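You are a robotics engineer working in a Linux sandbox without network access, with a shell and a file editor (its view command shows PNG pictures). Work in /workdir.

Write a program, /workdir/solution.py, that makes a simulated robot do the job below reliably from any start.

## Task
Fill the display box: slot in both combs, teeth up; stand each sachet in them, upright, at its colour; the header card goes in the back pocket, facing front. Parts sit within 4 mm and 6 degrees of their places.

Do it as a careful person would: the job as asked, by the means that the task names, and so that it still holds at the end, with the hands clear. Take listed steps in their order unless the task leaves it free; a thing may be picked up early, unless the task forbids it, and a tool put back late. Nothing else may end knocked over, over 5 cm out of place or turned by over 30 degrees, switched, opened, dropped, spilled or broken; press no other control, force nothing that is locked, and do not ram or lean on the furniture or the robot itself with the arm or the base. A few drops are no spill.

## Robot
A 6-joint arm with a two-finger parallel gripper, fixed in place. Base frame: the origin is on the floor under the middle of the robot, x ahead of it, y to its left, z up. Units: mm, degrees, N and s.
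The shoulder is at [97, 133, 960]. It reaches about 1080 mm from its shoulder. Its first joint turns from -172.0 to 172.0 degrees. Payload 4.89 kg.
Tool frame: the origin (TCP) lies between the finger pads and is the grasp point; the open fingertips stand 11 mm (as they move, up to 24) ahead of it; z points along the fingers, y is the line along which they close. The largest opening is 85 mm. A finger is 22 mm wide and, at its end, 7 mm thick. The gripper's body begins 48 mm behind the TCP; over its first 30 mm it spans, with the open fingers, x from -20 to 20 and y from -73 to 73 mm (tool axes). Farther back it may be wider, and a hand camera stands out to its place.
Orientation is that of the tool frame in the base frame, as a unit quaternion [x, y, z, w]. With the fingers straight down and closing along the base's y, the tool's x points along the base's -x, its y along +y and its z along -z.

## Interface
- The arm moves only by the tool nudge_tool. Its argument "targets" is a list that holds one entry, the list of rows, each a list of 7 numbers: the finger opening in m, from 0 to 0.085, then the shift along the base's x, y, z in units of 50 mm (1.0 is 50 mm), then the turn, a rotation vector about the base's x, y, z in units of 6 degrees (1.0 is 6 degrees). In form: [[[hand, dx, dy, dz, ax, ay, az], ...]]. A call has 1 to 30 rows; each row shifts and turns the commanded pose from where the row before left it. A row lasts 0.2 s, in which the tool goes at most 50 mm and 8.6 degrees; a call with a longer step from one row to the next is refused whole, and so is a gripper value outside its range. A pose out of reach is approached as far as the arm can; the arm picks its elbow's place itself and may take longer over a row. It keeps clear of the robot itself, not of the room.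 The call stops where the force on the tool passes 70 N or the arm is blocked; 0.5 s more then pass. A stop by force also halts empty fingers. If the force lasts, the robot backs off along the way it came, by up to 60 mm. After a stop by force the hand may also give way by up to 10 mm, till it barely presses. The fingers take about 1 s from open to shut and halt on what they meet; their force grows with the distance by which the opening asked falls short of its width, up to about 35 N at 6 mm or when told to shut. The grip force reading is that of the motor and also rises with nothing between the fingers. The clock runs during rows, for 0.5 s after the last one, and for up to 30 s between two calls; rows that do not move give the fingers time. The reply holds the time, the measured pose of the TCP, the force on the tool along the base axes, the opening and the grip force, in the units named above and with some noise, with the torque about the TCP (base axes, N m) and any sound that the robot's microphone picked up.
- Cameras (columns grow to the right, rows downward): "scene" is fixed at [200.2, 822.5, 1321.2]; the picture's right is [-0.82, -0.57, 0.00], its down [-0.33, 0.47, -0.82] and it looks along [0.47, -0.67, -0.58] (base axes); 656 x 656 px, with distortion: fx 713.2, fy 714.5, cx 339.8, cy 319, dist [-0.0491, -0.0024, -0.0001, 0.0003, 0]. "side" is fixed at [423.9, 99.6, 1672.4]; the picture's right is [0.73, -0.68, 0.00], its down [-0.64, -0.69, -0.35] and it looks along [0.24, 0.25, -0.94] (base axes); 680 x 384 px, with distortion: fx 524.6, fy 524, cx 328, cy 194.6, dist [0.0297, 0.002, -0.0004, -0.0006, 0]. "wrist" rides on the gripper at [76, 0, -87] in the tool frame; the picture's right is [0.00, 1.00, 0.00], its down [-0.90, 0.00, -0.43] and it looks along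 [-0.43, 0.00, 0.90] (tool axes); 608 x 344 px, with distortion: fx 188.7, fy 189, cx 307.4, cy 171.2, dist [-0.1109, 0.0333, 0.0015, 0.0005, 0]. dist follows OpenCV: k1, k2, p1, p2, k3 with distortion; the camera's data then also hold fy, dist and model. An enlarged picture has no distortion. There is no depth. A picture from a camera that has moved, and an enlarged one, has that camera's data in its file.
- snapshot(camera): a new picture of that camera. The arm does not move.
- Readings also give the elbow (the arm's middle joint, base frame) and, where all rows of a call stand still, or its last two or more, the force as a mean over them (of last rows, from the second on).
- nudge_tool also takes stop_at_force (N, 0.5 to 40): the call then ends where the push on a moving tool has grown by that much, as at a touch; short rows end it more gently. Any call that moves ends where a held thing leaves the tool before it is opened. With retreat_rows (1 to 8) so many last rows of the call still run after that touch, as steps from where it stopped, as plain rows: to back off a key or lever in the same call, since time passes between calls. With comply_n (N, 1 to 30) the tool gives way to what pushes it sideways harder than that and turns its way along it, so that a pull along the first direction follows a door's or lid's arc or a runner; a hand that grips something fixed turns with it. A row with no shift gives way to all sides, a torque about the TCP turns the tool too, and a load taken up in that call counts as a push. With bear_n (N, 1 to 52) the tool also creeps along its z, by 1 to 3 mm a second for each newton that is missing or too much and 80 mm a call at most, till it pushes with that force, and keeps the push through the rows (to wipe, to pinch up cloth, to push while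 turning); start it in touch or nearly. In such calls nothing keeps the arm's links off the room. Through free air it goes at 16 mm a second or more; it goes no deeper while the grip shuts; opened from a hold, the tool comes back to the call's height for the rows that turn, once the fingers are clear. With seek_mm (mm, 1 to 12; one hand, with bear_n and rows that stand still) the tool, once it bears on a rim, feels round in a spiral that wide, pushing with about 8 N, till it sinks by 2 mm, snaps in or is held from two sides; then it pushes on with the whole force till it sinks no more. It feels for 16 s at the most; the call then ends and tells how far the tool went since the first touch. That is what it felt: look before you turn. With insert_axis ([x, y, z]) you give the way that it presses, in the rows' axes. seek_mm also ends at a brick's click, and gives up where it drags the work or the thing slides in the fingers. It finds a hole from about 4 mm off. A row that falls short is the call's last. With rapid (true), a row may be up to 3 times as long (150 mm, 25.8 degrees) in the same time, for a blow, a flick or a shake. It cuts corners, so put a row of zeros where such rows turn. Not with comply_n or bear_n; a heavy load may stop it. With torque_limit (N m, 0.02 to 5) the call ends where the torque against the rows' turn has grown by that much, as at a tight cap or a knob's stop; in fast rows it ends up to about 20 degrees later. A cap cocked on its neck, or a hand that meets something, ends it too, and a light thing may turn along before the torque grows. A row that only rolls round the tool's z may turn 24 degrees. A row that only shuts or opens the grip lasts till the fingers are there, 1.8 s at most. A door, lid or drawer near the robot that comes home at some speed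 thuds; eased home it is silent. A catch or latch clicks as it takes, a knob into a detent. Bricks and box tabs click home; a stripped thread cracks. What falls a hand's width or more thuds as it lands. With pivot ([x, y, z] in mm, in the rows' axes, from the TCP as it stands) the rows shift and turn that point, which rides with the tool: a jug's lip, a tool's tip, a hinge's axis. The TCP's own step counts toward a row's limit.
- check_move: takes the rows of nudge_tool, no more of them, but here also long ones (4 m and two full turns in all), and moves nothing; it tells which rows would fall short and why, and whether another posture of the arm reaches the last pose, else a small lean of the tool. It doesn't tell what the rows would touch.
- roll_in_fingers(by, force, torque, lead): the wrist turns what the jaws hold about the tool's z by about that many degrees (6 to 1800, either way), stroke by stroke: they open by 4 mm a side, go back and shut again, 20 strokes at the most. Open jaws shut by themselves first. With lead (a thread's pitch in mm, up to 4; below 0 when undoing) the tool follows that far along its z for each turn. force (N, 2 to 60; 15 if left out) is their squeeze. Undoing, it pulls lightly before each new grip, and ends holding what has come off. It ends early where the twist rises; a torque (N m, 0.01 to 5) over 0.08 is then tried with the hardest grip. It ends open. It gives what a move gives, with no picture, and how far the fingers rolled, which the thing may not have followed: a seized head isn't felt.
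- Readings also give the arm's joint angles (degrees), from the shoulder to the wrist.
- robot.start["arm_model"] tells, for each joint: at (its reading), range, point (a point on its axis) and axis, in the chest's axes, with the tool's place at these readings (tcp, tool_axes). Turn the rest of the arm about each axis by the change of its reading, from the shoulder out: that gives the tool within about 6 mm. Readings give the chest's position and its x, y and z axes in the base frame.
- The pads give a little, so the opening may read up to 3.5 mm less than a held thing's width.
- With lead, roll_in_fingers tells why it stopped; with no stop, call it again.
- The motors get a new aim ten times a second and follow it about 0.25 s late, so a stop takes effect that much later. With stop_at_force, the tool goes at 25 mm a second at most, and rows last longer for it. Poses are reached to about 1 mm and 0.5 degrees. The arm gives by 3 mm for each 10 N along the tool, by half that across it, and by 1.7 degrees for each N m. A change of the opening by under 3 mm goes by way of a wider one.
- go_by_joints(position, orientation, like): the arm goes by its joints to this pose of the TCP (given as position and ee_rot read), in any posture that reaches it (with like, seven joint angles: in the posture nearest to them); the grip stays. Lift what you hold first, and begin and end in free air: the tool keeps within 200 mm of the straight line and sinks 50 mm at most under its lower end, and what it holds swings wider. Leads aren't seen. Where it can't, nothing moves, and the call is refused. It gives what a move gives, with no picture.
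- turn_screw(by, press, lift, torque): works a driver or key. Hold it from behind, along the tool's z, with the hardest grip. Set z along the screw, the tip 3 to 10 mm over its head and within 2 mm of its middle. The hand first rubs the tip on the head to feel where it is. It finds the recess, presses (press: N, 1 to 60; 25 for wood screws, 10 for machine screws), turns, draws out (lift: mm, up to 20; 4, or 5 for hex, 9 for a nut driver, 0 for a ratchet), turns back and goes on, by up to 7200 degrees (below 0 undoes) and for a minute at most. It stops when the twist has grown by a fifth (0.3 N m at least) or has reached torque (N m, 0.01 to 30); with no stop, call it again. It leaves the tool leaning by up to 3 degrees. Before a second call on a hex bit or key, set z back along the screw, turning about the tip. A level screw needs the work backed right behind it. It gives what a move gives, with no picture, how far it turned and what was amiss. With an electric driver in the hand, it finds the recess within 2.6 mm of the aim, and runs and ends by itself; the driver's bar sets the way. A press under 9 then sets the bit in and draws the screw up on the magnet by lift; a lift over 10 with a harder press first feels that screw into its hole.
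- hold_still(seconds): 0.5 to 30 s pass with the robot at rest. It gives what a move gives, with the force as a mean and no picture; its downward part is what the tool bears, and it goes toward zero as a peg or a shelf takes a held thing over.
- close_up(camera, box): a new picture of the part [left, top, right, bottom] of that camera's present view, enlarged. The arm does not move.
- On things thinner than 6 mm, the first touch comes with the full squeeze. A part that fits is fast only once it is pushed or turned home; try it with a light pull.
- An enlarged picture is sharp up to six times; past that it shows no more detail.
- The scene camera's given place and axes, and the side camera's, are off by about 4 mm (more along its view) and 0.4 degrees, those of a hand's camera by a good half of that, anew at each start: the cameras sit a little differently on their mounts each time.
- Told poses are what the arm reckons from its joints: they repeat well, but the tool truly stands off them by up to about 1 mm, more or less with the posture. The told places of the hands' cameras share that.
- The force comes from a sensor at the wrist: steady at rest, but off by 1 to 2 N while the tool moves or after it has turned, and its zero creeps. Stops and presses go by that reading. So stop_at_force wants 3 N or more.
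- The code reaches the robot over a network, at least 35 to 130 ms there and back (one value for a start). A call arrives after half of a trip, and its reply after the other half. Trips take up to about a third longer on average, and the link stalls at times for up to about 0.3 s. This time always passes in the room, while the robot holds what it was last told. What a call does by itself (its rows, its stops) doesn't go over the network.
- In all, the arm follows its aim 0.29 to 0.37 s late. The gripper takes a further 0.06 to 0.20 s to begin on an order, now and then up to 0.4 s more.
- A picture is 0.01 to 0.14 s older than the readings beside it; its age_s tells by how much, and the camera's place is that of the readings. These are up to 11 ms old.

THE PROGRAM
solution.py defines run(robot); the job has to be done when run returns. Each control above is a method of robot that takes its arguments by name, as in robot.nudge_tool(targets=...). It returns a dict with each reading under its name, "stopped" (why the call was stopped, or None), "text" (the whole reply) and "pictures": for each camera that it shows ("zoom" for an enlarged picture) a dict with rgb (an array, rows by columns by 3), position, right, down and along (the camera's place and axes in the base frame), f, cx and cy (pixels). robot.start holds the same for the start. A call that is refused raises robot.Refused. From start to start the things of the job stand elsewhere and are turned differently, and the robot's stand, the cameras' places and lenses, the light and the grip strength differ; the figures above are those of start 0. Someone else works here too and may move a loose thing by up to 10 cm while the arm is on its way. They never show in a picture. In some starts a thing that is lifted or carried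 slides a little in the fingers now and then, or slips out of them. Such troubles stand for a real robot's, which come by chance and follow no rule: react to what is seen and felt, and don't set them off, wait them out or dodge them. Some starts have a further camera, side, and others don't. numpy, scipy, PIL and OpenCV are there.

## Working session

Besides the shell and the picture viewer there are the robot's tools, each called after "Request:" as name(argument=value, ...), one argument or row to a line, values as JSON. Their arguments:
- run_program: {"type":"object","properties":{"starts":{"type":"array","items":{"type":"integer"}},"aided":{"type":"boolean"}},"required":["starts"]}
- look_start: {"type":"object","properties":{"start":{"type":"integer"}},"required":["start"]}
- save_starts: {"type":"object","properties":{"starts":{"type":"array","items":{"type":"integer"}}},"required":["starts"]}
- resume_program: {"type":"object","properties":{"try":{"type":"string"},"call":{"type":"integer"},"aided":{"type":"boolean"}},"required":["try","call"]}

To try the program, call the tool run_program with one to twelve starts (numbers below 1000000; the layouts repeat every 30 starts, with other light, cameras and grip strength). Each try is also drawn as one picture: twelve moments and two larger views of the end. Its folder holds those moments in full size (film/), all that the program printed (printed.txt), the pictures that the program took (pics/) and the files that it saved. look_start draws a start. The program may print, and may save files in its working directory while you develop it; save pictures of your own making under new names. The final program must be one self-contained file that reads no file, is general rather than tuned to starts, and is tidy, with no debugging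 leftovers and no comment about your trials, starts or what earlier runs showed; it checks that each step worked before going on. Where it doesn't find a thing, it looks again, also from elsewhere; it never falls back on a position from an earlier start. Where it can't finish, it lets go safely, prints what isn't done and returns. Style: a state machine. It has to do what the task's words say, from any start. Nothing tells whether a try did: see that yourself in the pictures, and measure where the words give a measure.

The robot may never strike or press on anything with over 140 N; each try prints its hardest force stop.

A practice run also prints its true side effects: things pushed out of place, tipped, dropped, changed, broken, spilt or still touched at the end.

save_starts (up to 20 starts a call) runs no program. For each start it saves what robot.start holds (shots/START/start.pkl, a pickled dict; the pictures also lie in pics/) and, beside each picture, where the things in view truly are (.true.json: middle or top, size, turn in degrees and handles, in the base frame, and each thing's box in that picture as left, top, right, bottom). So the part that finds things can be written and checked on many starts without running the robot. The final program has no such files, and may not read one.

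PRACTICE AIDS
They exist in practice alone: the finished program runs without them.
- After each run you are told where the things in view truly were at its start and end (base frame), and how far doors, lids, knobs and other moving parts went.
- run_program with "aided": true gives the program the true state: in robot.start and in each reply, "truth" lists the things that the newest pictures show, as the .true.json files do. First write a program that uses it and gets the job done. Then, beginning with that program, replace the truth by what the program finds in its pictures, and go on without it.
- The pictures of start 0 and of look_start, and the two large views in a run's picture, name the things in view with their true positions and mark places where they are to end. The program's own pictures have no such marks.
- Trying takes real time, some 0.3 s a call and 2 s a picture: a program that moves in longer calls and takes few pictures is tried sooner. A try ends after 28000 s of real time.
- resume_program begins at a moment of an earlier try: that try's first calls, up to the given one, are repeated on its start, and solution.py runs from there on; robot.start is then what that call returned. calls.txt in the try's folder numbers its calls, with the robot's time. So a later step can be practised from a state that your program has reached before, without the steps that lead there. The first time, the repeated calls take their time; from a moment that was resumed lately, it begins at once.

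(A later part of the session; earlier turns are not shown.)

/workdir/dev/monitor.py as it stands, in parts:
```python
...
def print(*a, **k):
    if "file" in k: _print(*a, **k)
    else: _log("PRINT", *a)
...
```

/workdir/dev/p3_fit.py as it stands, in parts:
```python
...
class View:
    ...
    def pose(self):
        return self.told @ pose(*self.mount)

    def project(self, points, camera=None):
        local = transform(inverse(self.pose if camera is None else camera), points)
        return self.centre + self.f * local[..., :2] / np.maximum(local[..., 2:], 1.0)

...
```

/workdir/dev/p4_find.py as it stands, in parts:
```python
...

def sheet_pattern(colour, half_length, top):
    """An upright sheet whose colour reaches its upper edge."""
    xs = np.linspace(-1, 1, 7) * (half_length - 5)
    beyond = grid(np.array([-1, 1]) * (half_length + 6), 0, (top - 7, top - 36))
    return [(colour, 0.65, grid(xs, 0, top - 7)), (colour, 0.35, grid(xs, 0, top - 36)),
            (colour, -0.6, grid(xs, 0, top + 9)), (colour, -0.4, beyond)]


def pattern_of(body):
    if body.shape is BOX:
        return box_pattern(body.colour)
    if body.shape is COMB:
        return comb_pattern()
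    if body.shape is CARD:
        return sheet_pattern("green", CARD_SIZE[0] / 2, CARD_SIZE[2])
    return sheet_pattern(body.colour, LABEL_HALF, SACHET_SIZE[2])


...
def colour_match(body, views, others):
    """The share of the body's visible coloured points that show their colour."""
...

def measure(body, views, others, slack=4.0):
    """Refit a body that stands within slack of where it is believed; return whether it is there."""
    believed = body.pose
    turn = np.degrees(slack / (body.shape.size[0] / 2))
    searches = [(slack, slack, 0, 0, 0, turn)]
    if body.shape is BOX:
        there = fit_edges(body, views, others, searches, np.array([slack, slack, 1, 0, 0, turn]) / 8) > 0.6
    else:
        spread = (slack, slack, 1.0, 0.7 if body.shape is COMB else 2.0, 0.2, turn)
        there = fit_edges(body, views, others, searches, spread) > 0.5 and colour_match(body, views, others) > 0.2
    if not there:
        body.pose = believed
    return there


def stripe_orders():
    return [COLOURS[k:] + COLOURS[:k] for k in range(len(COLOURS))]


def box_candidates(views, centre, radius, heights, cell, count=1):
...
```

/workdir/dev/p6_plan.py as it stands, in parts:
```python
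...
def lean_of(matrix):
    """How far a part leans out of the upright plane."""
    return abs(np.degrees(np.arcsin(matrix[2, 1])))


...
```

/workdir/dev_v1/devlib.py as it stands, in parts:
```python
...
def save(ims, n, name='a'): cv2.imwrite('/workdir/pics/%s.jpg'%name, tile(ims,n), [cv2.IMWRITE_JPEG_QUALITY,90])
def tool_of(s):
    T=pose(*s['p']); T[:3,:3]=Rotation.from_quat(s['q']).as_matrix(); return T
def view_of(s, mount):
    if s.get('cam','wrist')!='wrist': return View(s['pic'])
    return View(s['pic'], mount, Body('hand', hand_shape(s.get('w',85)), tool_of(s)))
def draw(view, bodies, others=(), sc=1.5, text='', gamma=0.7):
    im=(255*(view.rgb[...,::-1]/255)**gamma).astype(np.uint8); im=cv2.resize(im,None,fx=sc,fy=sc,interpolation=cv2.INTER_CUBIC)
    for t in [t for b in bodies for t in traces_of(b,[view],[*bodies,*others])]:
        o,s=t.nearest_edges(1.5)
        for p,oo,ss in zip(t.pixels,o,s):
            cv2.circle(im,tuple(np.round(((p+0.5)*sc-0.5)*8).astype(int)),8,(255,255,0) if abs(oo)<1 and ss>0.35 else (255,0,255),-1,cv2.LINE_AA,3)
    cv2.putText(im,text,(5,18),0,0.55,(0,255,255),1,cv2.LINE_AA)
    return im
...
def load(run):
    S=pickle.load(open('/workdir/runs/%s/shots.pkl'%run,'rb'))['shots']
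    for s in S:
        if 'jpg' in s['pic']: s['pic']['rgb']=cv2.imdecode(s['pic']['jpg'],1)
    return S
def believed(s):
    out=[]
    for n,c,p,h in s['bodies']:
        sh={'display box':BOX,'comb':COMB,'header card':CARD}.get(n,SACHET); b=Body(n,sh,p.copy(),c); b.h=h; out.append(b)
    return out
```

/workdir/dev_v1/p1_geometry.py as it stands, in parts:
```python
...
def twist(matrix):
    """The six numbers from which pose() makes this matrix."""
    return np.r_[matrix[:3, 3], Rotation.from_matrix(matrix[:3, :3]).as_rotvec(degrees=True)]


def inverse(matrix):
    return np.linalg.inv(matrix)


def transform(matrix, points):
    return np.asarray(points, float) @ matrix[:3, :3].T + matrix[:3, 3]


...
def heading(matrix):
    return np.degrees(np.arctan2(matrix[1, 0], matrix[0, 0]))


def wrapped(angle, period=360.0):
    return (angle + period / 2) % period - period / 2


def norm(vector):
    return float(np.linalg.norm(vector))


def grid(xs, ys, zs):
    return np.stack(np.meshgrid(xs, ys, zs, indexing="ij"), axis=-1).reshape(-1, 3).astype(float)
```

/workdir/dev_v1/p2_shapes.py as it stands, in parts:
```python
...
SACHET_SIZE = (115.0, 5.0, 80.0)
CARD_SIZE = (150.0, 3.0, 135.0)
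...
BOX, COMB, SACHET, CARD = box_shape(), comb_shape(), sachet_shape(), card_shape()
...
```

```bash
cd /workdir/dev && grep -n -B8 -A3 "no grip" ../runs/012_start16/log.txt | head -14 | cut -c1-200; grep -n -A12 "STATE survey" ../runs/012_start16/log.txt | grep -v "#\|miss" | head -0; awk '/STATE survey/{c++} c==1&&/fit/' ../runs/012_start16/log.txt | head -24 | cut -c1-150
```

```text
188-    #75 t136 n4 d[-38.   23.8  11.7] -> [817.8, 440.6, 873.6] F[0.0, 0.3, -0.3] T[-0.04, -0.02, -0.01] w12.9 q7 -37 
189-      miss [ 0.2 -0.3  0.1] [-0.16, 0.07, -0.05]
190-    #76 shot 22 f 366
191-  fit display box v1 agree 0.89 colour 1.00 moved [-0.2 -0.2  0.  -0.   0.  -0. ] err [-0.3 -0.4  0.2] yaw -0.1 tilt 0/0.0
192-  fit green sachet v1 agree 0.77 colour 0.99 moved [ 0.3  0.4 -0.   0.3 -0.   0.3] err [-1.   0.5 -0.3] yaw 0.2 tilt 0/0.3
193-STATE choose green sachet | green sachet in slot 1 cpu 14
194-STATE approach green sachet | green sachet in slot 2 cpu 14
195-  grip None
196:PRINT approach: no grip on the green sachet reaches its place
197-STATE recover green sachet | green sachet in slot 2 cpu 15
198-    #77 t139 n4 d[ 0.1 -0.3 46. ] -> [817.6, 440.0, 919.2] F[-0.2, 0.0, -0.5] T[0.0, -0.04, -0.02] w12.9 q7 -37 
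199-      miss [ 0.7 -0.2  0.4] [-0.0, 0.0, 0.0]
--
218-  fit yellow sachet v4 agree 0.70 colour 0.40 moved [-0.5 -0.   0.5 -0.4 -0.  -4. ] err [-0.6 -0.6  0.2] yaw -1.0 tilt 0/0.4
  fit comb v4 agree 0.85 colour 1.00 moved [ 0.7  0.   0.2  0.9 -0.1 -0.1] err [ 0.   1.3 -0.2] yaw -0.1 tilt 0/0.9
  fit comb v4 agree 0.83 colour 1.00 moved [ 2.7 -0.5  0.1 -0.8 -0.1 -0. ] err [-0.2  0.8 -0.3] yaw -0.0 tilt 0/0.8
  fit green sachet v4 agree 0.94 colour 0.83 moved [-3.3  1.   0.5  0.2  0.  -1. ] err [-0.5  0.6  0. ] yaw -0.0 tilt 0/0.2
  fit green sachet v4 agree 0.81 colour 0.64 moved [-0.3  0.7  0.7 -0.1 -0.  -0.4] err [-1.1 -0.6  0.2] yaw -0.4 tilt 0/0.1
  fit green sachet v4 agree 0.72 colour 0.69 moved [-2.4  4.6 -0.3 -0.7 -0.  -6.9] err [ -40.5 -132.1   -0.7] yaw 86.1 tilt 0/0.7
  fit yellow sachet v4 agree 0.90 colour 1.00 moved [-0.4 -2.5  0.5 -1.3 -0.   2.7] err [-1.3 -1.6  0.1] yaw -0.3 tilt 0/1.3
  fit yellow sachet v4 agree 0.75 colour 0.69 moved [-1.5 -0.5 -0.2 -0.7  0.   1.7] err [-0.6 -1.3 -0.6] yaw -0.3 tilt 0/0.7
  fit yellow sachet v4 agree 0.25 colour 0.57 moved [ 0.1 -2.7 -0.7 -0.9 -0.   0.3] err [ 89.4 172.4  -1.1] yaw 22.3 tilt 0/0.9
  fit yellow sachet v4 agree 0.19 colour 0.52 moved [-6.6  5.4  0.2 -0.1 -0.   3.4] err [-18.5 191.8  -0.2] yaw -7.6 tilt 0/0.1
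  fit yellow sachet v4 agree 0.30 colour 0.56 moved [-3.2  4.4 -1.2  0.6 -0.   1.1] err [  30.4 -223.    -1.6] yaw 10.1 tilt 0/0.6
  fit yellow sachet v4 agree 0.72 colour 0.41 moved [-1.3 -0.9  0.9 -0.3 -0.  -1. ] err [-0.7 -0.8  0.5] yaw -1.0 tilt 0/0.3
  fit red sachet v4 agree 0.96 colour 0.98 moved [-2.2  0.7  1.2  0.7 -0.  -0.4] err [-0.9 -0.7  0.8] yaw -0.4 tilt 0/0.7
  fit red sachet v4 agree 0.97 colour 0.84 moved [-1.6 -0.3  0.3 -0.3  0.  -1.2] err [-0.2 -0.6 -0.1] yaw -0.2 tilt 0/0.3
  fit red sachet v4 agree 0.96 colour 0.83 moved [-3.  -0.9  0.8 -0.4 -0.  -0.6] err [-0.9 -0.8  0.3] yaw -0.6 tilt 0/0.4
  fit header card v4 agree 0.90 colour 0.71 moved [ 3.2 -0.  -0.1 -0.2 -0.1 -2.4] err [-0.5  0.7 -0.1] yaw 178.6 tilt 2/0.2
  fit comb v1 agree 0.73 colour 1.00 moved [ 0.5  0.2  0.7  0.6 -0.  -0.1] err [0.3 0.8 0.4] yaw -0.1 tilt 0/0.2
  fit display box v1 agree 0.97 colour 0.84 moved [-0.4  0.1  0.1 -0.   0.  -0. ] err [-0.6 -0.3  0.2] yaw -0.2 tilt 0/0.0
  fit display box v1 agree 0.96 colour 0.89 moved [ 0.2  0.2  0.1 -0.  -0.  -0. ] err [-0.3 -0.1  0.3] yaw -0.2 tilt 0/0.0
  fit comb v1 agree 0.70 colour 0.75 moved [-0.4 -0.3 -0.2  0.   0.  -0. ] err [ 0.   0.3 -0.1] yaw -0.3 tilt 0/0.1
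  fit display box v1 agree 0.94 colour 1.00 moved [-0.1  0.  -0.   0.  -0.  -0.1] err [-0.4 -0.   0.3] yaw -0.3 tilt 0/0.0
  fit comb v1 agree 0.83 colour 1.00 moved [-0.2  0.3  0.6  0.1  0.  -0.1] err [ 0.7 -0.1  0.4] yaw -0.3 tilt 0/0.1
  fit comb v1 agree 0.66 colour 1.00 moved [ 0.4 -0.7  0.5 -0.6  0.  -0. ] err [0.4 0.8 0.3] yaw -0.1 tilt 0/0.3
  fit display box v1 agree 0.98 colour 1.00 moved [-0.1  0.2 -0.   0.   0.   0. ] err [-0.5  0.1  0.3] yaw -0.3 tilt 0/0.0
  fit display box v1 agree 0.96 colour 0.96 moved [-0.2 -0.1 -0.   0.   0.   0. ] err [-0.7  0.   0.2] yaw -0.2 tilt 0/0.0
```

```bash
cd /workdir/dev && cat > fits.py <<'EOF'
import re,numpy as np,glob,sys,collections
R=collections.defaultdict(list)
for pat in sys.argv[1:]:
 for f in glob.glob('/workdir/runs/%s_*/log.txt'%pat):
    for i,l in enumerate(open(f)):
        if l.startswith('STATE'): st=l.split()[1]
        m=re.match(r'  fit (.*) v(\d+) agree ([\d.]+) colour ([\d.]+) moved \[(.*?)\] err \[(.*?)\] yaw (\S+) tilt (\S+)/(\S+)',l)
        if m:
            e=np.array(m[6].split(),float); name=m[1].split()[-1]
            R[st,name].append((float(m[3]),float(m[4]),np.linalg.norm(e[:2])<5 and abs(e[2])<6,*e,f[14:-8]+':%d'%(i+1)))
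for k in sorted(R):
    g=np.array([r[:6] for r in R[k] if r[2]],float); b=[r for r in R[k] if not r[2]]
    s='%-16s %-7s n%3d'%(*k,len(g))
    if len(g): s+=' agree %s colour %s rms %s max %s'%(np.percentile(g[:,0],[0,5,50]).round(2),np.percentile(g[:,1],[0,5]).round(2),np.sqrt((g[:,3:]**2).mean(0)).round(1),np.abs(g[:,3:]).max(0))
    print(s)
    if b: print('      bad %d:'%len(b),[(r[0],r[1],r[6]) for r in sorted(b,key=lambda r:-r[0]) if r[0]>0.45][:4])
EOF
python3 fits.py 012
```

```text
approach         card    n 14 agree [0.67 0.7  0.91] colour [0.28 0.29] rms [0.7 1.1 0.6] max [1.5 3.  1.1]
approach         comb    n 24 agree [0.66 0.67 0.78] colour [1. 1.] rms [0.5 0.5 1. ] max [0.9 0.9 1.4]
approach         sachet  n111 agree [0.54 0.76 0.9 ] colour [0.11 0.41] rms [0.6 0.7 0.8] max [1.4 1.8 2.1]
      bad 6: [(0.61, 0.95, '012_start10:508')]
calibrate_camera box     n123 agree [0.31 0.76 0.95] colour [0.71 0.83] rms [1.6 1.5 1.9] max [3.6 3.8 4.2]
      bad 26: [(0.68, 1.0, '012_start6:28'), (0.67, 1.0, '012_start14:28'), (0.66, 1.0, '012_start16:28'), (0.66, 1.0, '012_start16:29')]
carry            box     n146 agree [0.57 0.64 0.85] colour [0.   0.51] rms [0.6 0.5 0.9] max [1.9 1.3 1.7]
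check            box     n140 agree [0.52 0.66 0.83] colour [0.5  0.67] rms [0.6 0.5 0.9] max [1.9 1.4 1.6]
check            card    n 12 agree [0.53 0.54 0.88] colour [0.22 0.25] rms [1.2 1.3 1.5] max [3.4 3.2 3.3]
check            comb    n 24 agree [0.7  0.71 0.84] colour [0.99 1.  ] rms [0.5 0.5 1. ] max [1.6 1.2 1.7]
check            sachet  n104 agree [0.61 0.73 0.88] colour [0.25 0.85] rms [0.6 0.8 0.8] max [1.5 2.2 1.4]
find_box         box     n 12 agree [0.71 0.75 0.88] colour [0.91 0.94] rms [1.7 2.1 2.2] max [2.9 3.9 4.7]
      bad 12: [(0.67, 1.0, '012_start13:6'), (0.6, 1.0, '012_start16:6'), (0.57, 1.0, '012_start11:6'), (0.56, 1.0, '012_start14:6')]
follow_box       box     n  2 agree [0.77 0.77 0.79] colour [0.73 0.73] rms [0.3 0.4 1.4] max [0.4 0.5 1.4]
insert           box     n 47 agree [0.75 0.81 0.92] colour [0.48 0.66] rms [0.6 0.6 1. ] max [1.7 1.3 1.7]
insert           comb    n 24 agree [0.55 0.57 0.7 ] colour [0.67 0.67] rms [0.7 0.4 0.9] max [1.9 0.8 1.6]
      bad 1: []
inspect          box     n 41 agree [0.5  0.61 0.81] colour [0. 0.] rms [0.6 0.7 1. ] max [1.6 1.4 1.6]
      bad 6: [(0.56, 0.15, '012_start5:578'), (0.56, 0.2, '012_start5:583')]
inspect          card    n 13 agree [0.51 0.52 0.9 ] colour [0.22 0.23] rms [1.3 1.1 1.1] max [3.6 2.2 2.8]
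inspect          comb    n 33 agree [0.44 0.52 0.67] colour [0.   0.04] rms [0.5 0.5 0.6] max [1.5 1.3 1.1]
inspect          sachet  n118 agree [0.14 0.34 0.68] colour [0.26 0.59] rms [0.8 1.3 1. ] max [2.7 4.7 2.6]
      bad 7: [(0.5, 0.71, '012_start16:792')]
survey           card    n 32 agree [0.65 0.74 0.82] colour [0.34 0.35] rms [0.9 1.  0.5] max [2.4 2.  1.3]
      bad 2: [(0.58, 0.44, '012_start13:288'), (0.55, 0.54, '012_start13:317')]
survey           comb    n 24 agree [0.64 0.68 0.76] colour [0.83 0.9 ] rms [0.6 0.8 0.4] max [1.2 1.7 0.8]
survey           sachet  n228 agree [0.53 0.63 0.83] colour [0.32 0.42] rms [0.9 1.  0.7] max [3.5 2.8 1.9]
      bad 37: [(0.76, 0.78, '012_start16:395'), (0.75, 0.69, '012_start16:335'), (0.72, 0.69, '012_start16:54'), (0.72, 0.7, '012_start16:365')]
```

```bash
cd /workdir/dev && sed -n '/STATE inspect/,$p' ../runs/012_start8/log.txt | grep -v "miss\|final\| t[0-9]" | cut -c1-140; sed -n '/STATE inspect/,$p' ../runs/012_start7/log.txt | grep -v "miss\|final\| t[0-9]" | grep comb | cut -c1-140; grep -h "header card v" ../runs/012_*/log.txt | awk '$8<0.4' | wc -l; grep "header card v" ../runs/012_*/log.txt | awk '$9<0.36 {print $1,$7,$9}' | uniq -w22
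```

```text
STATE inspect header card | header card cpu 23
    #252 shot 57 f 451
    #254 shot 58 f 452
  fit display box v1 agree 0.85 colour 0.37 moved [ 0.1  0.  -0.   0.   0.  -0. ] err [-0.4 -0.1  0.6] yaw 0.2 tilt 0/0.0
  fit comb v2 agree 0.63 colour 0.24 moved [ 0.6 -0.  -0.2  0.1  0.   0.1] err [-0.2  0.1  0.3] yaw 0.2 tilt 0/0.0
  fit comb v2 agree 0.77 colour 0.37 moved [ 0.3 -0.1 -0.5 -0.2  0.   0.1] err [ 0.2 -0.4  0.1] yaw 0.2 tilt 0/0.1
  fit green sachet v2 agree 0.78 colour 0.96 moved [ 0.1 -0.4 -0.7 -1.4 -0.  -0. ] err [ 0.3 -0.7 -0.1] yaw 0.1 tilt 0/1.6
  fit green sachet v2 agree 0.70 colour 0.97 moved [ 0.1  1.  -0.3 -0.1 -0.1 -0. ] err [-0.3 -0.5  0.3] yaw -0.1 tilt 0/0.6
  fit green sachet v2 agree 0.25 colour 0.89 moved [-0.2  1.9 -0.9 -1.5 -0.  -0.3] err [-0.2 -0.6 -0.3] yaw 0.0 tilt 4/1.8
    #256 shot 59 f 605
  fit display box v1 agree 0.82 colour 0.90 moved [ 0.5  0.3  0.   0.  -0.   0.2] err [0.1 0.3 0.7] yaw 0.4 tilt 0/0.0
  fit green sachet v1 agree 0.37 colour 0.97 moved [ 1.9  6.5  0.7  1.7  0.  -2.6] err [2.2 2.4 0.9] yaw -2.3 tilt 4/1.7
    #258 shot 60 f 606
  fit display box v1 agree 0.73 colour 0.84 moved [-0.3 -0.4  0.  -0.   0.  -0.1] err [-0.2 -0.1  0.7] yaw 0.2 tilt 0/0.0
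  fit green sachet v1 agree 0.34 colour 0.87 moved [ 1.8 -0.8  0.1  0.1 -0.   0.3] err [ 1.9 -3.6  0.2] yaw 0.5 tilt 4/0.1
  fit yellow sachet v2 agree 0.75 colour 0.98 moved [ 0.2  1.1 -0.1  0.1  0.  -0. ] err [ 0.4 -0.3  0.4] yaw 0.2 tilt 0/0.6
  fit yellow sachet v2 agree 0.81 colour 0.98 moved [ 0.1  1.1 -0.7  0.1 -0.   0.1] err [-0.4  0.  -0.2] yaw 0.2 tilt 0/0.2
  fit yellow sachet v2 agree 0.72 colour 0.81 moved [ 0.1  1.3 -0.3  0.1 -0.   0.3] err [-0.3 -0.5  0.2] yaw 0.4 tilt 0/0.2
  fit red sachet v2 agree 0.34 colour 0.66 moved [-0.3  1.9 -0.3  0.1  0.  -2.6] err [-0.4 -0.9  0.3] yaw -2.7 tilt 5/0.0
    #260 shot 61 f 603
  fit display box v1 agree 0.71 colour 0.40 moved [-0.1  0.3 -0.   0.   0.  -0. ] err [-0.3  0.1  0.7] yaw 0.2 tilt 0/0.0
  fit red sachet v1 agree 0.32 colour 0.53 moved [ 2.8  0.5  0.  -0.9  0.  -0.6] err [ 2.7 -0.7  0.2] yaw -0.4 tilt 5/0.9
    #262 shot 62 f 606
  fit display box v1 agree 0.87 colour 0.98 moved [-0.7 -0.1 -0.   0.   0.  -0.1] err [-1.   0.   0.6] yaw 0.1 tilt 0/0.0
  fit red sachet v1 agree 0.39 colour 0.79 moved [ 1.4 -2.5 -0.5  0.8  0.  -2.9] err [ 1.3 -4.2 -0.3] yaw -2.8 tilt 5/0.8
  fit red sachet v2 agree 0.57 colour 1.00 moved [-0.2  1.1  0.1 -2.2  0.   1. ] err [-0.8  1.4  0.7] yaw 1.1 tilt 5/2.3
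  fit red sachet v2 agree 0.58 colour 1.00 moved [-0.1  0.7 -0.6  0.8 -0.1  0.3] err [ 0.1  1.  -0. ] yaw -0.0 tilt 0/0.8
  fit header card v2 agree 0.92 colour 0.39 moved [0.5 0.  0.  0.1 0.  0.1] err [ 0.3  1.4 -0.1] yaw 0.0 tilt 1/1.2
STATE report header card | header card cpu 25
PRINT Not done: green sachet in slot 3, red sachet in slot 7
    #263 shot 63 f 856
    #264 shot 64 f 189
TRUE ok [2.9 5. ] []
  fit comb v2 agree 0.66 colour 0.18 moved [-0.6 -0.4 -0.6 -0.1 -0.   0.1] err [ 0.6 -0.2  0.5] yaw -0.3 tilt 0/0.1
  fit comb v1 agree 0.51 colour 0.00 moved [ 0.2  0.2 -0.1 -0.1  0.   0. ] err [-0.5  0.5  0.5] yaw -0.4 tilt 0/0.1
  fit comb v1 agree 0.44 colour 0.00 moved [ 0.4  0.3 -0.1  0.1 -0.   0.1] err [-0.3  0.3  0.5] yaw -0.3 tilt 0/0.1
  fit comb v2 agree 0.87 colour 0.17 moved [ 0.2 -0.3 -0.7 -0.2  0.   0.1] err [-0.2 -0.3  0.4] yaw -0.4 tilt 0/0.0
  fit comb v1 agree 0.79 colour 0.18 moved [ 0.2  0.1  0.5  0.2 -0.  -0. ] err [0.3 0.6 1. ] yaw -0.3 tilt 0/0.2
  fit comb v1 agree 0.77 colour 0.20 moved [ 0.2  0.1  0.5  0.2 -0.   0.1] err [0.3 0.6 1. ] yaw -0.3 tilt 0/0.2
PRINT Not done: back comb, front comb
17
../runs/012_start0/log.txt: 0.87 0.22
../runs/012_start10/log.txt: 0.83 0.34
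../runs/012_start11/log.txt: 0.98 0.32
../runs/012_start18/log.txt: 0.72 0.26
../runs/012_start6/log.txt: 0.92 0.28
../runs/012_start7/log.txt: 0.82 0.34
```

```bash
cd /workdir/dev && cat > t14.py <<'EOF'
from devlib import *
ims=[]
S=load('012_start8')
for s in [s for s in S if s['tag'].startswith('inspect')][:4]:
    v=view_of(s,s['mount']); B=believed(s)
    ims.append(draw(v,[b for b in B if b.shape is not BOX],B,sc=1.15,text=s['tag']))
save(ims,2)
EOF
python3 t14.py
```

```text
(no output)
```

View /workdir/pics/a.jpg

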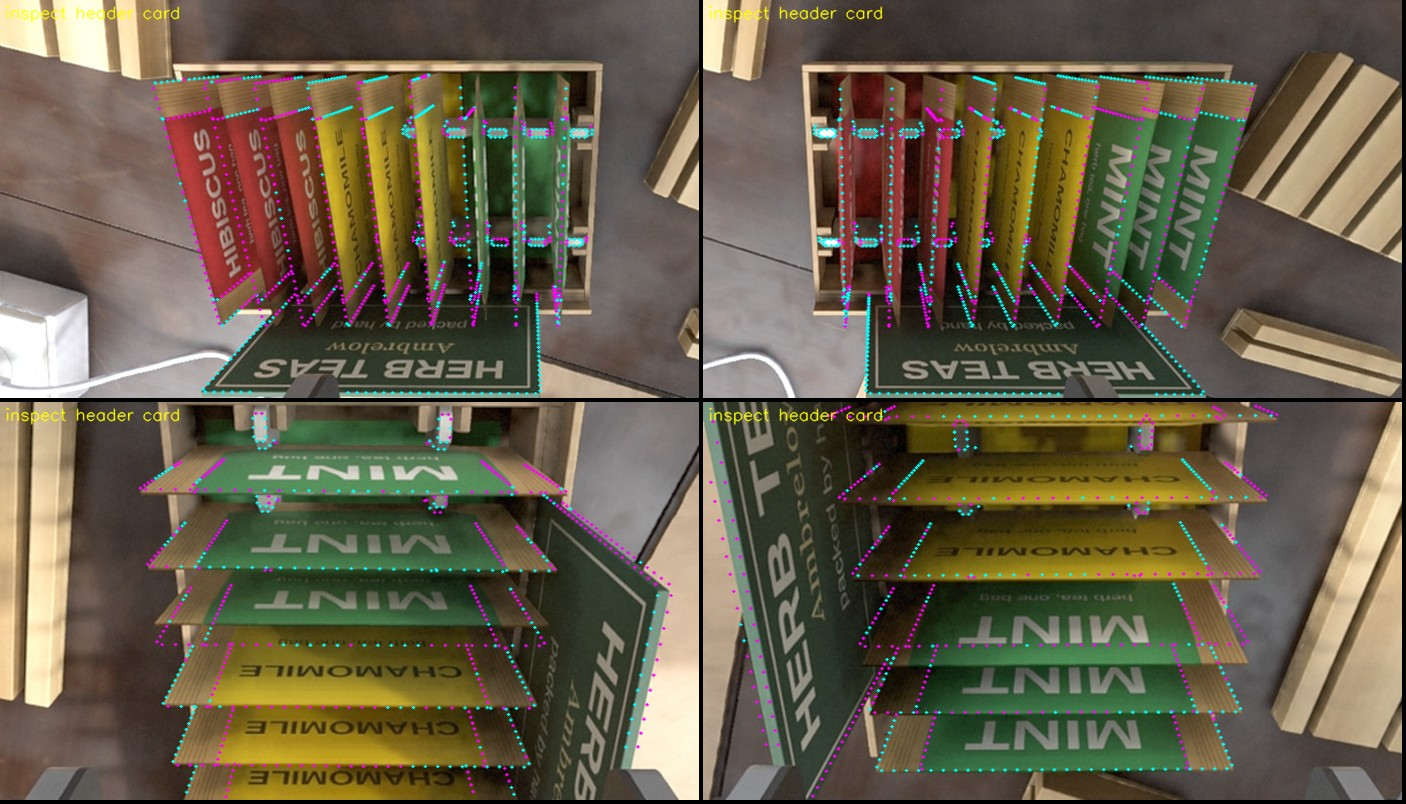

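```bash
cd /workdir/dev && python3 - <<'EOF'
s=open('p4_find.py').read()
a=s.index('def measure('); b=s.index('def stripe_orders')
s=s[:a]+'''def measure(body, views, others, slack=4.0):
    """Refit a body that stands within slack of where it is believed; return whether it is there."""
    believed = body.pose
    turn = np.degrees(slack / (body.shape.size[0] / 2))
    search = (slack, slack, 0, 0, 0, turn)
    if body.shape is BOX:
        there = fit_edges(body, views, others, [search], np.array([slack, slack, 1, 0, 0, turn]) / 8) > 0.55
    elif body.shape is COMB:
        there = fit_edges(body, views, others, [search], (slack, slack, 1.0, 0.7, 0.2, turn)) > 0.5
    else:
        searches = [(slack, slack + 4, 0, 5, 0, turn), (1.5, 1.5, 1.5, 3, 0, 0.8)]
        there = (fit_edges(body, views, others, searches, (slack, slack + 4, 1.0, 3.0, 0.2, turn)) > 0.5
                 and colour_match(body, views, others) > 0.2)
    if not there:
        body.pose = believed
    return there


'''+s[b:]
a=s.index('def sheet_pattern('); b=s.index('def pattern_of')
s=s[:a]+'''def sheet_pattern(colour, half_length, top, depths):
    """An upright sheet whose colour reaches its upper edge, and is bare of print at two depths under it."""
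    xs = np.linspace(-1, 1, 7) * (half_length - depths[0])
    upper, lower = top - np.array(depths)
    beyond = grid(np.array([-1, 1]) * (half_length + 6), 0, (upper, lower))
    return [(colour, 0.65, grid(xs, 0, upper)), (colour, 0.35, grid(xs, 0, lower)),
            (colour, -0.6, grid(xs, 0, top + 9)), (colour, -0.4, beyond)]


'''+s[b:]
s=s.replace('CARD_SIZE[0] / 2, CARD_SIZE[2])','CARD_SIZE[0] / 2, CARD_SIZE[2], (12, 48))').replace('LABEL_HALF, SACHET_SIZE[2])','LABEL_HALF, SACHET_SIZE[2], (6, 36))')
open('p4_find.py','w').write(s)
EOF
cat >> devlib.py <<'EOF'
NAMES={"comb": "card comb", "green sachet": "mint sachet", "yellow sachet": "chamomile sachet", "red sachet": "hibiscus sachet"}
def true_of(b,truth):
    c=transform(b.pose,b.shape.size*(0,0,.5)); T=[t for t in truth if t['name']==NAMES.get(b.name,b.name) and 'yaw' in t]
    if not T: return np.full(3,np.nan),np.nan,np.nan
    t=min(T,key=lambda t:norm(t['centre']-c))
    return (c-t['centre'])@pose(rz=heading(b.pose))[:3,:3], wrapped(heading(b.pose)-t['yaw'],180), t['tilt']
LAST=[0]; _fe=fit_edges
def fit_edges(*a): LAST[0]=_fe(*a); return LAST[0]
def runs(n): return sorted((r[14:] for r in glob.glob('/workdir/runs/%s_start*'%n)),key=lambda r:int(r.split('start')[1]))
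EOF
cat > t15.py <<'EOF'
from devlib import *
R=[]
for run in runs('012'):
    S=[s for s in load(run) if s['tag'].startswith('inspect')][:2]
    V=[view_of(s,s['mount']) for s in S]; B=believed(S[1]); truth=S[0]['truth']+S[1]['truth']; out=[]
    t=time.time()
    for rnd in range(2):
      out=[]
      for b in B:
        if b.h!='box': continue
        if rnd and b.ok: out.append(b.txt); continue
        b.ok=measure(b,V,B); e,y,tl=true_of(b,truth); b.txt='%.2f%s'%(LAST[0],'' if b.ok else '!'); out.append(b.txt+'*'*rnd)
        if b.ok: R.append((*e,y,lean_of(b.pose)-tl))
    print(run,' '.join(out),'%.1fs'%(time.time()-t))
R=np.array(R); print(np.sqrt(np.nanmean(R**2,0)),np.nanmax(abs(R),0))
EOF
python3 t15.py
cat > t16.py <<'EOF'
from devlib import *
for run in runs('012'):
    out=[]
    for s in load(run):
        if s['tag'] in('insert header card','insert comb','carry header card'):
            B=believed(s); c=[b for b in B if b.h=='arm'][0]; p0=c.pose; v=view_of(s,s['mount'])
            c.pose=p0@pose(z=-11)
            if c.shape is CARD: a=fit_edges(c,[v],[],[(0,1,14,0,0,0)],(0.5,0.7,15,0.1,0.1,0.3))
            elif s['pic']['f']>0: a=fit_edges(c,[v],[],[(3,1,14,0,1,0)],(3,0.7,15,0.1,4,0.3))
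            out.append('%s %.2f/%.1f'%(c.name[0],a,twist(inverse(p0)@c.pose)[2]))
    print(run,' '.join(out))
EOF
python3 t16.py
```

```text
012_start0 0.55 0.64 0.68 0.70 0.71 0.57 0.72 0.76 0.60 0.69 0.70 0.85 1.9s
012_start5 0.80 0.65 0.71 0.74 0.77 0.62 0.70 0.70 0.79 0.62 0.74 0.97 2.0s
012_start6 0.73 0.57 0.70 0.79 0.73 0.69 0.65 0.63 0.67 0.64 0.76 0.79 1.6s
012_start7 0.87 0.68 0.74 0.78 0.80 0.55 0.68 0.71 0.64 0.73 0.62 0.99 1.6s
012_start8 0.76 0.64 0.81 0.77 0.78 0.68 0.76 0.78 0.85 0.72 0.58 0.91 1.5s
012_start9 0.79 0.65 0.59 0.81 0.69 0.70 0.62 0.70 0.73 0.77 0.78 0.87 1.7s
012_start10 0.80 0.55 0.80 0.73 0.71 0.69 0.68 0.75 0.70 0.65 0.75 1.5s
012_start11 0.54 0.79 0.70 0.84 0.77 0.67 0.72 0.72 0.77 0.75 0.79 0.99 1.9s
012_start13 0.70 0.54 0.81 0.77 0.70 0.71 0.68 0.69 0.78 0.81 0.95 1.2s
012_start14 0.87 0.67 0.69 0.76 0.66 0.67 0.76 0.79 0.64 0.61 0.67 0.98 1.3s
012_start16 0.80 0.83 0.65 0.33!* 0.54 0.35!* 0.77 0.53 0.69 0.98 1.3s
012_start18 0.66 0.80 0.78 0.67 0.81 0.64 0.65 0.75 0.74 0.68 0.68 0.96 1.4s
[0.68 1.1  0.92 0.37 1.09] [2.03 6.23 3.05 1.05 4.5 ]
012_start0 c 0.57/0.1 c 0.53/0.0 c 0.68/-0.3 c 0.68/-0.2 h 1.00/-5.9 h 1.00/-6.6
012_start5 c 0.73/-0.4 c 0.67/-0.2 c 0.79/-0.2 c 0.79/-0.2 h 0.86/-1.8 h 0.82/-9.9
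012_start6 c 0.72/-0.0 c 0.69/0.0 c 0.70/0.0 c 0.64/-0.1 h 1.00/-7.8 h 1.00/-4.5
012_start7 c 0.72/0.3 c 0.60/0.2 c 0.71/-0.0 c 0.70/-0.2 h 1.00/-1.5 h 1.00/-15.7
012_start8 c 0.79/0.2 c 0.80/0.2 c 0.64/0.0 c 0.57/-0.0 h 1.00/-6.5 h 0.97/2.3
012_start9 c 0.76/0.4 c 0.69/0.5 c 0.77/-0.5 c 0.68/-0.3 c 0.73/0.1 c 0.69/-0.0 h 1.00/-21.7 h 0.88/3.2
012_start10 c 0.69/-14.5 c 0.77/-14.5 c 0.77/-0.2 c 0.75/-0.2 h 0.94/-7.3 h 0.97/-6.5
012_start11 c 0.73/-0.1 c 0.73/0.1 c 0.74/0.0 c 0.66/0.1 h 0.91/-6.9 h 0.89/0.5
012_start13 c 0.76/0.4 c 0.74/0.6 c 0.85/0.2 c 0.77/0.1 h 0.94/3.2 h 0.81/12.8
012_start14 c 0.80/0.3 c 0.84/0.3 c 0.83/0.1 c 0.81/0.1 h 1.00/-10.1 h 1.00/0.5
012_start16 c 0.70/-0.1 c 0.70/-0.2 c 0.74/0.3 c 0.72/0.3 h 0.91/-0.7 h 0.94/-1.5
012_start18 c 0.57/0.1 c 0.60/0.3 c 0.76/0.2 c 0.72/-0.0 h 0.96/-10.7 h 0.92/-9.6
```

```bash
cd /workdir/dev && cat > t17.py <<'EOF'
from devlib import *
ims=[]
for run in ('012_start0','012_start7','012_start9','012_start14','012_start13','012_start18'):
    for s in load(run):
        if s['tag'] in('insert header card','carry header card'):
            B=believed(s); c=[b for b in B if b.h=='arm'][0]; v=view_of(s,s['mount'])
            x=int(v.project(tool_of(s)[:3,3])[0]); im=draw(v,[],[],sc=2.0)
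            for y in (-1.5,1.5):
                for p in v.project(transform(c.pose,grid(np.linspace(-75,75,16),y,135))): cv2.circle(im,tuple(np.round((p+.5)*2-.5).astype(int)),1,(255,0,255),-1)
            ims.append(im[:,max(0,2*x-55):2*x+55])
save(ims,12)
EOF
python3 t17.py
```

```text
(no output)
```

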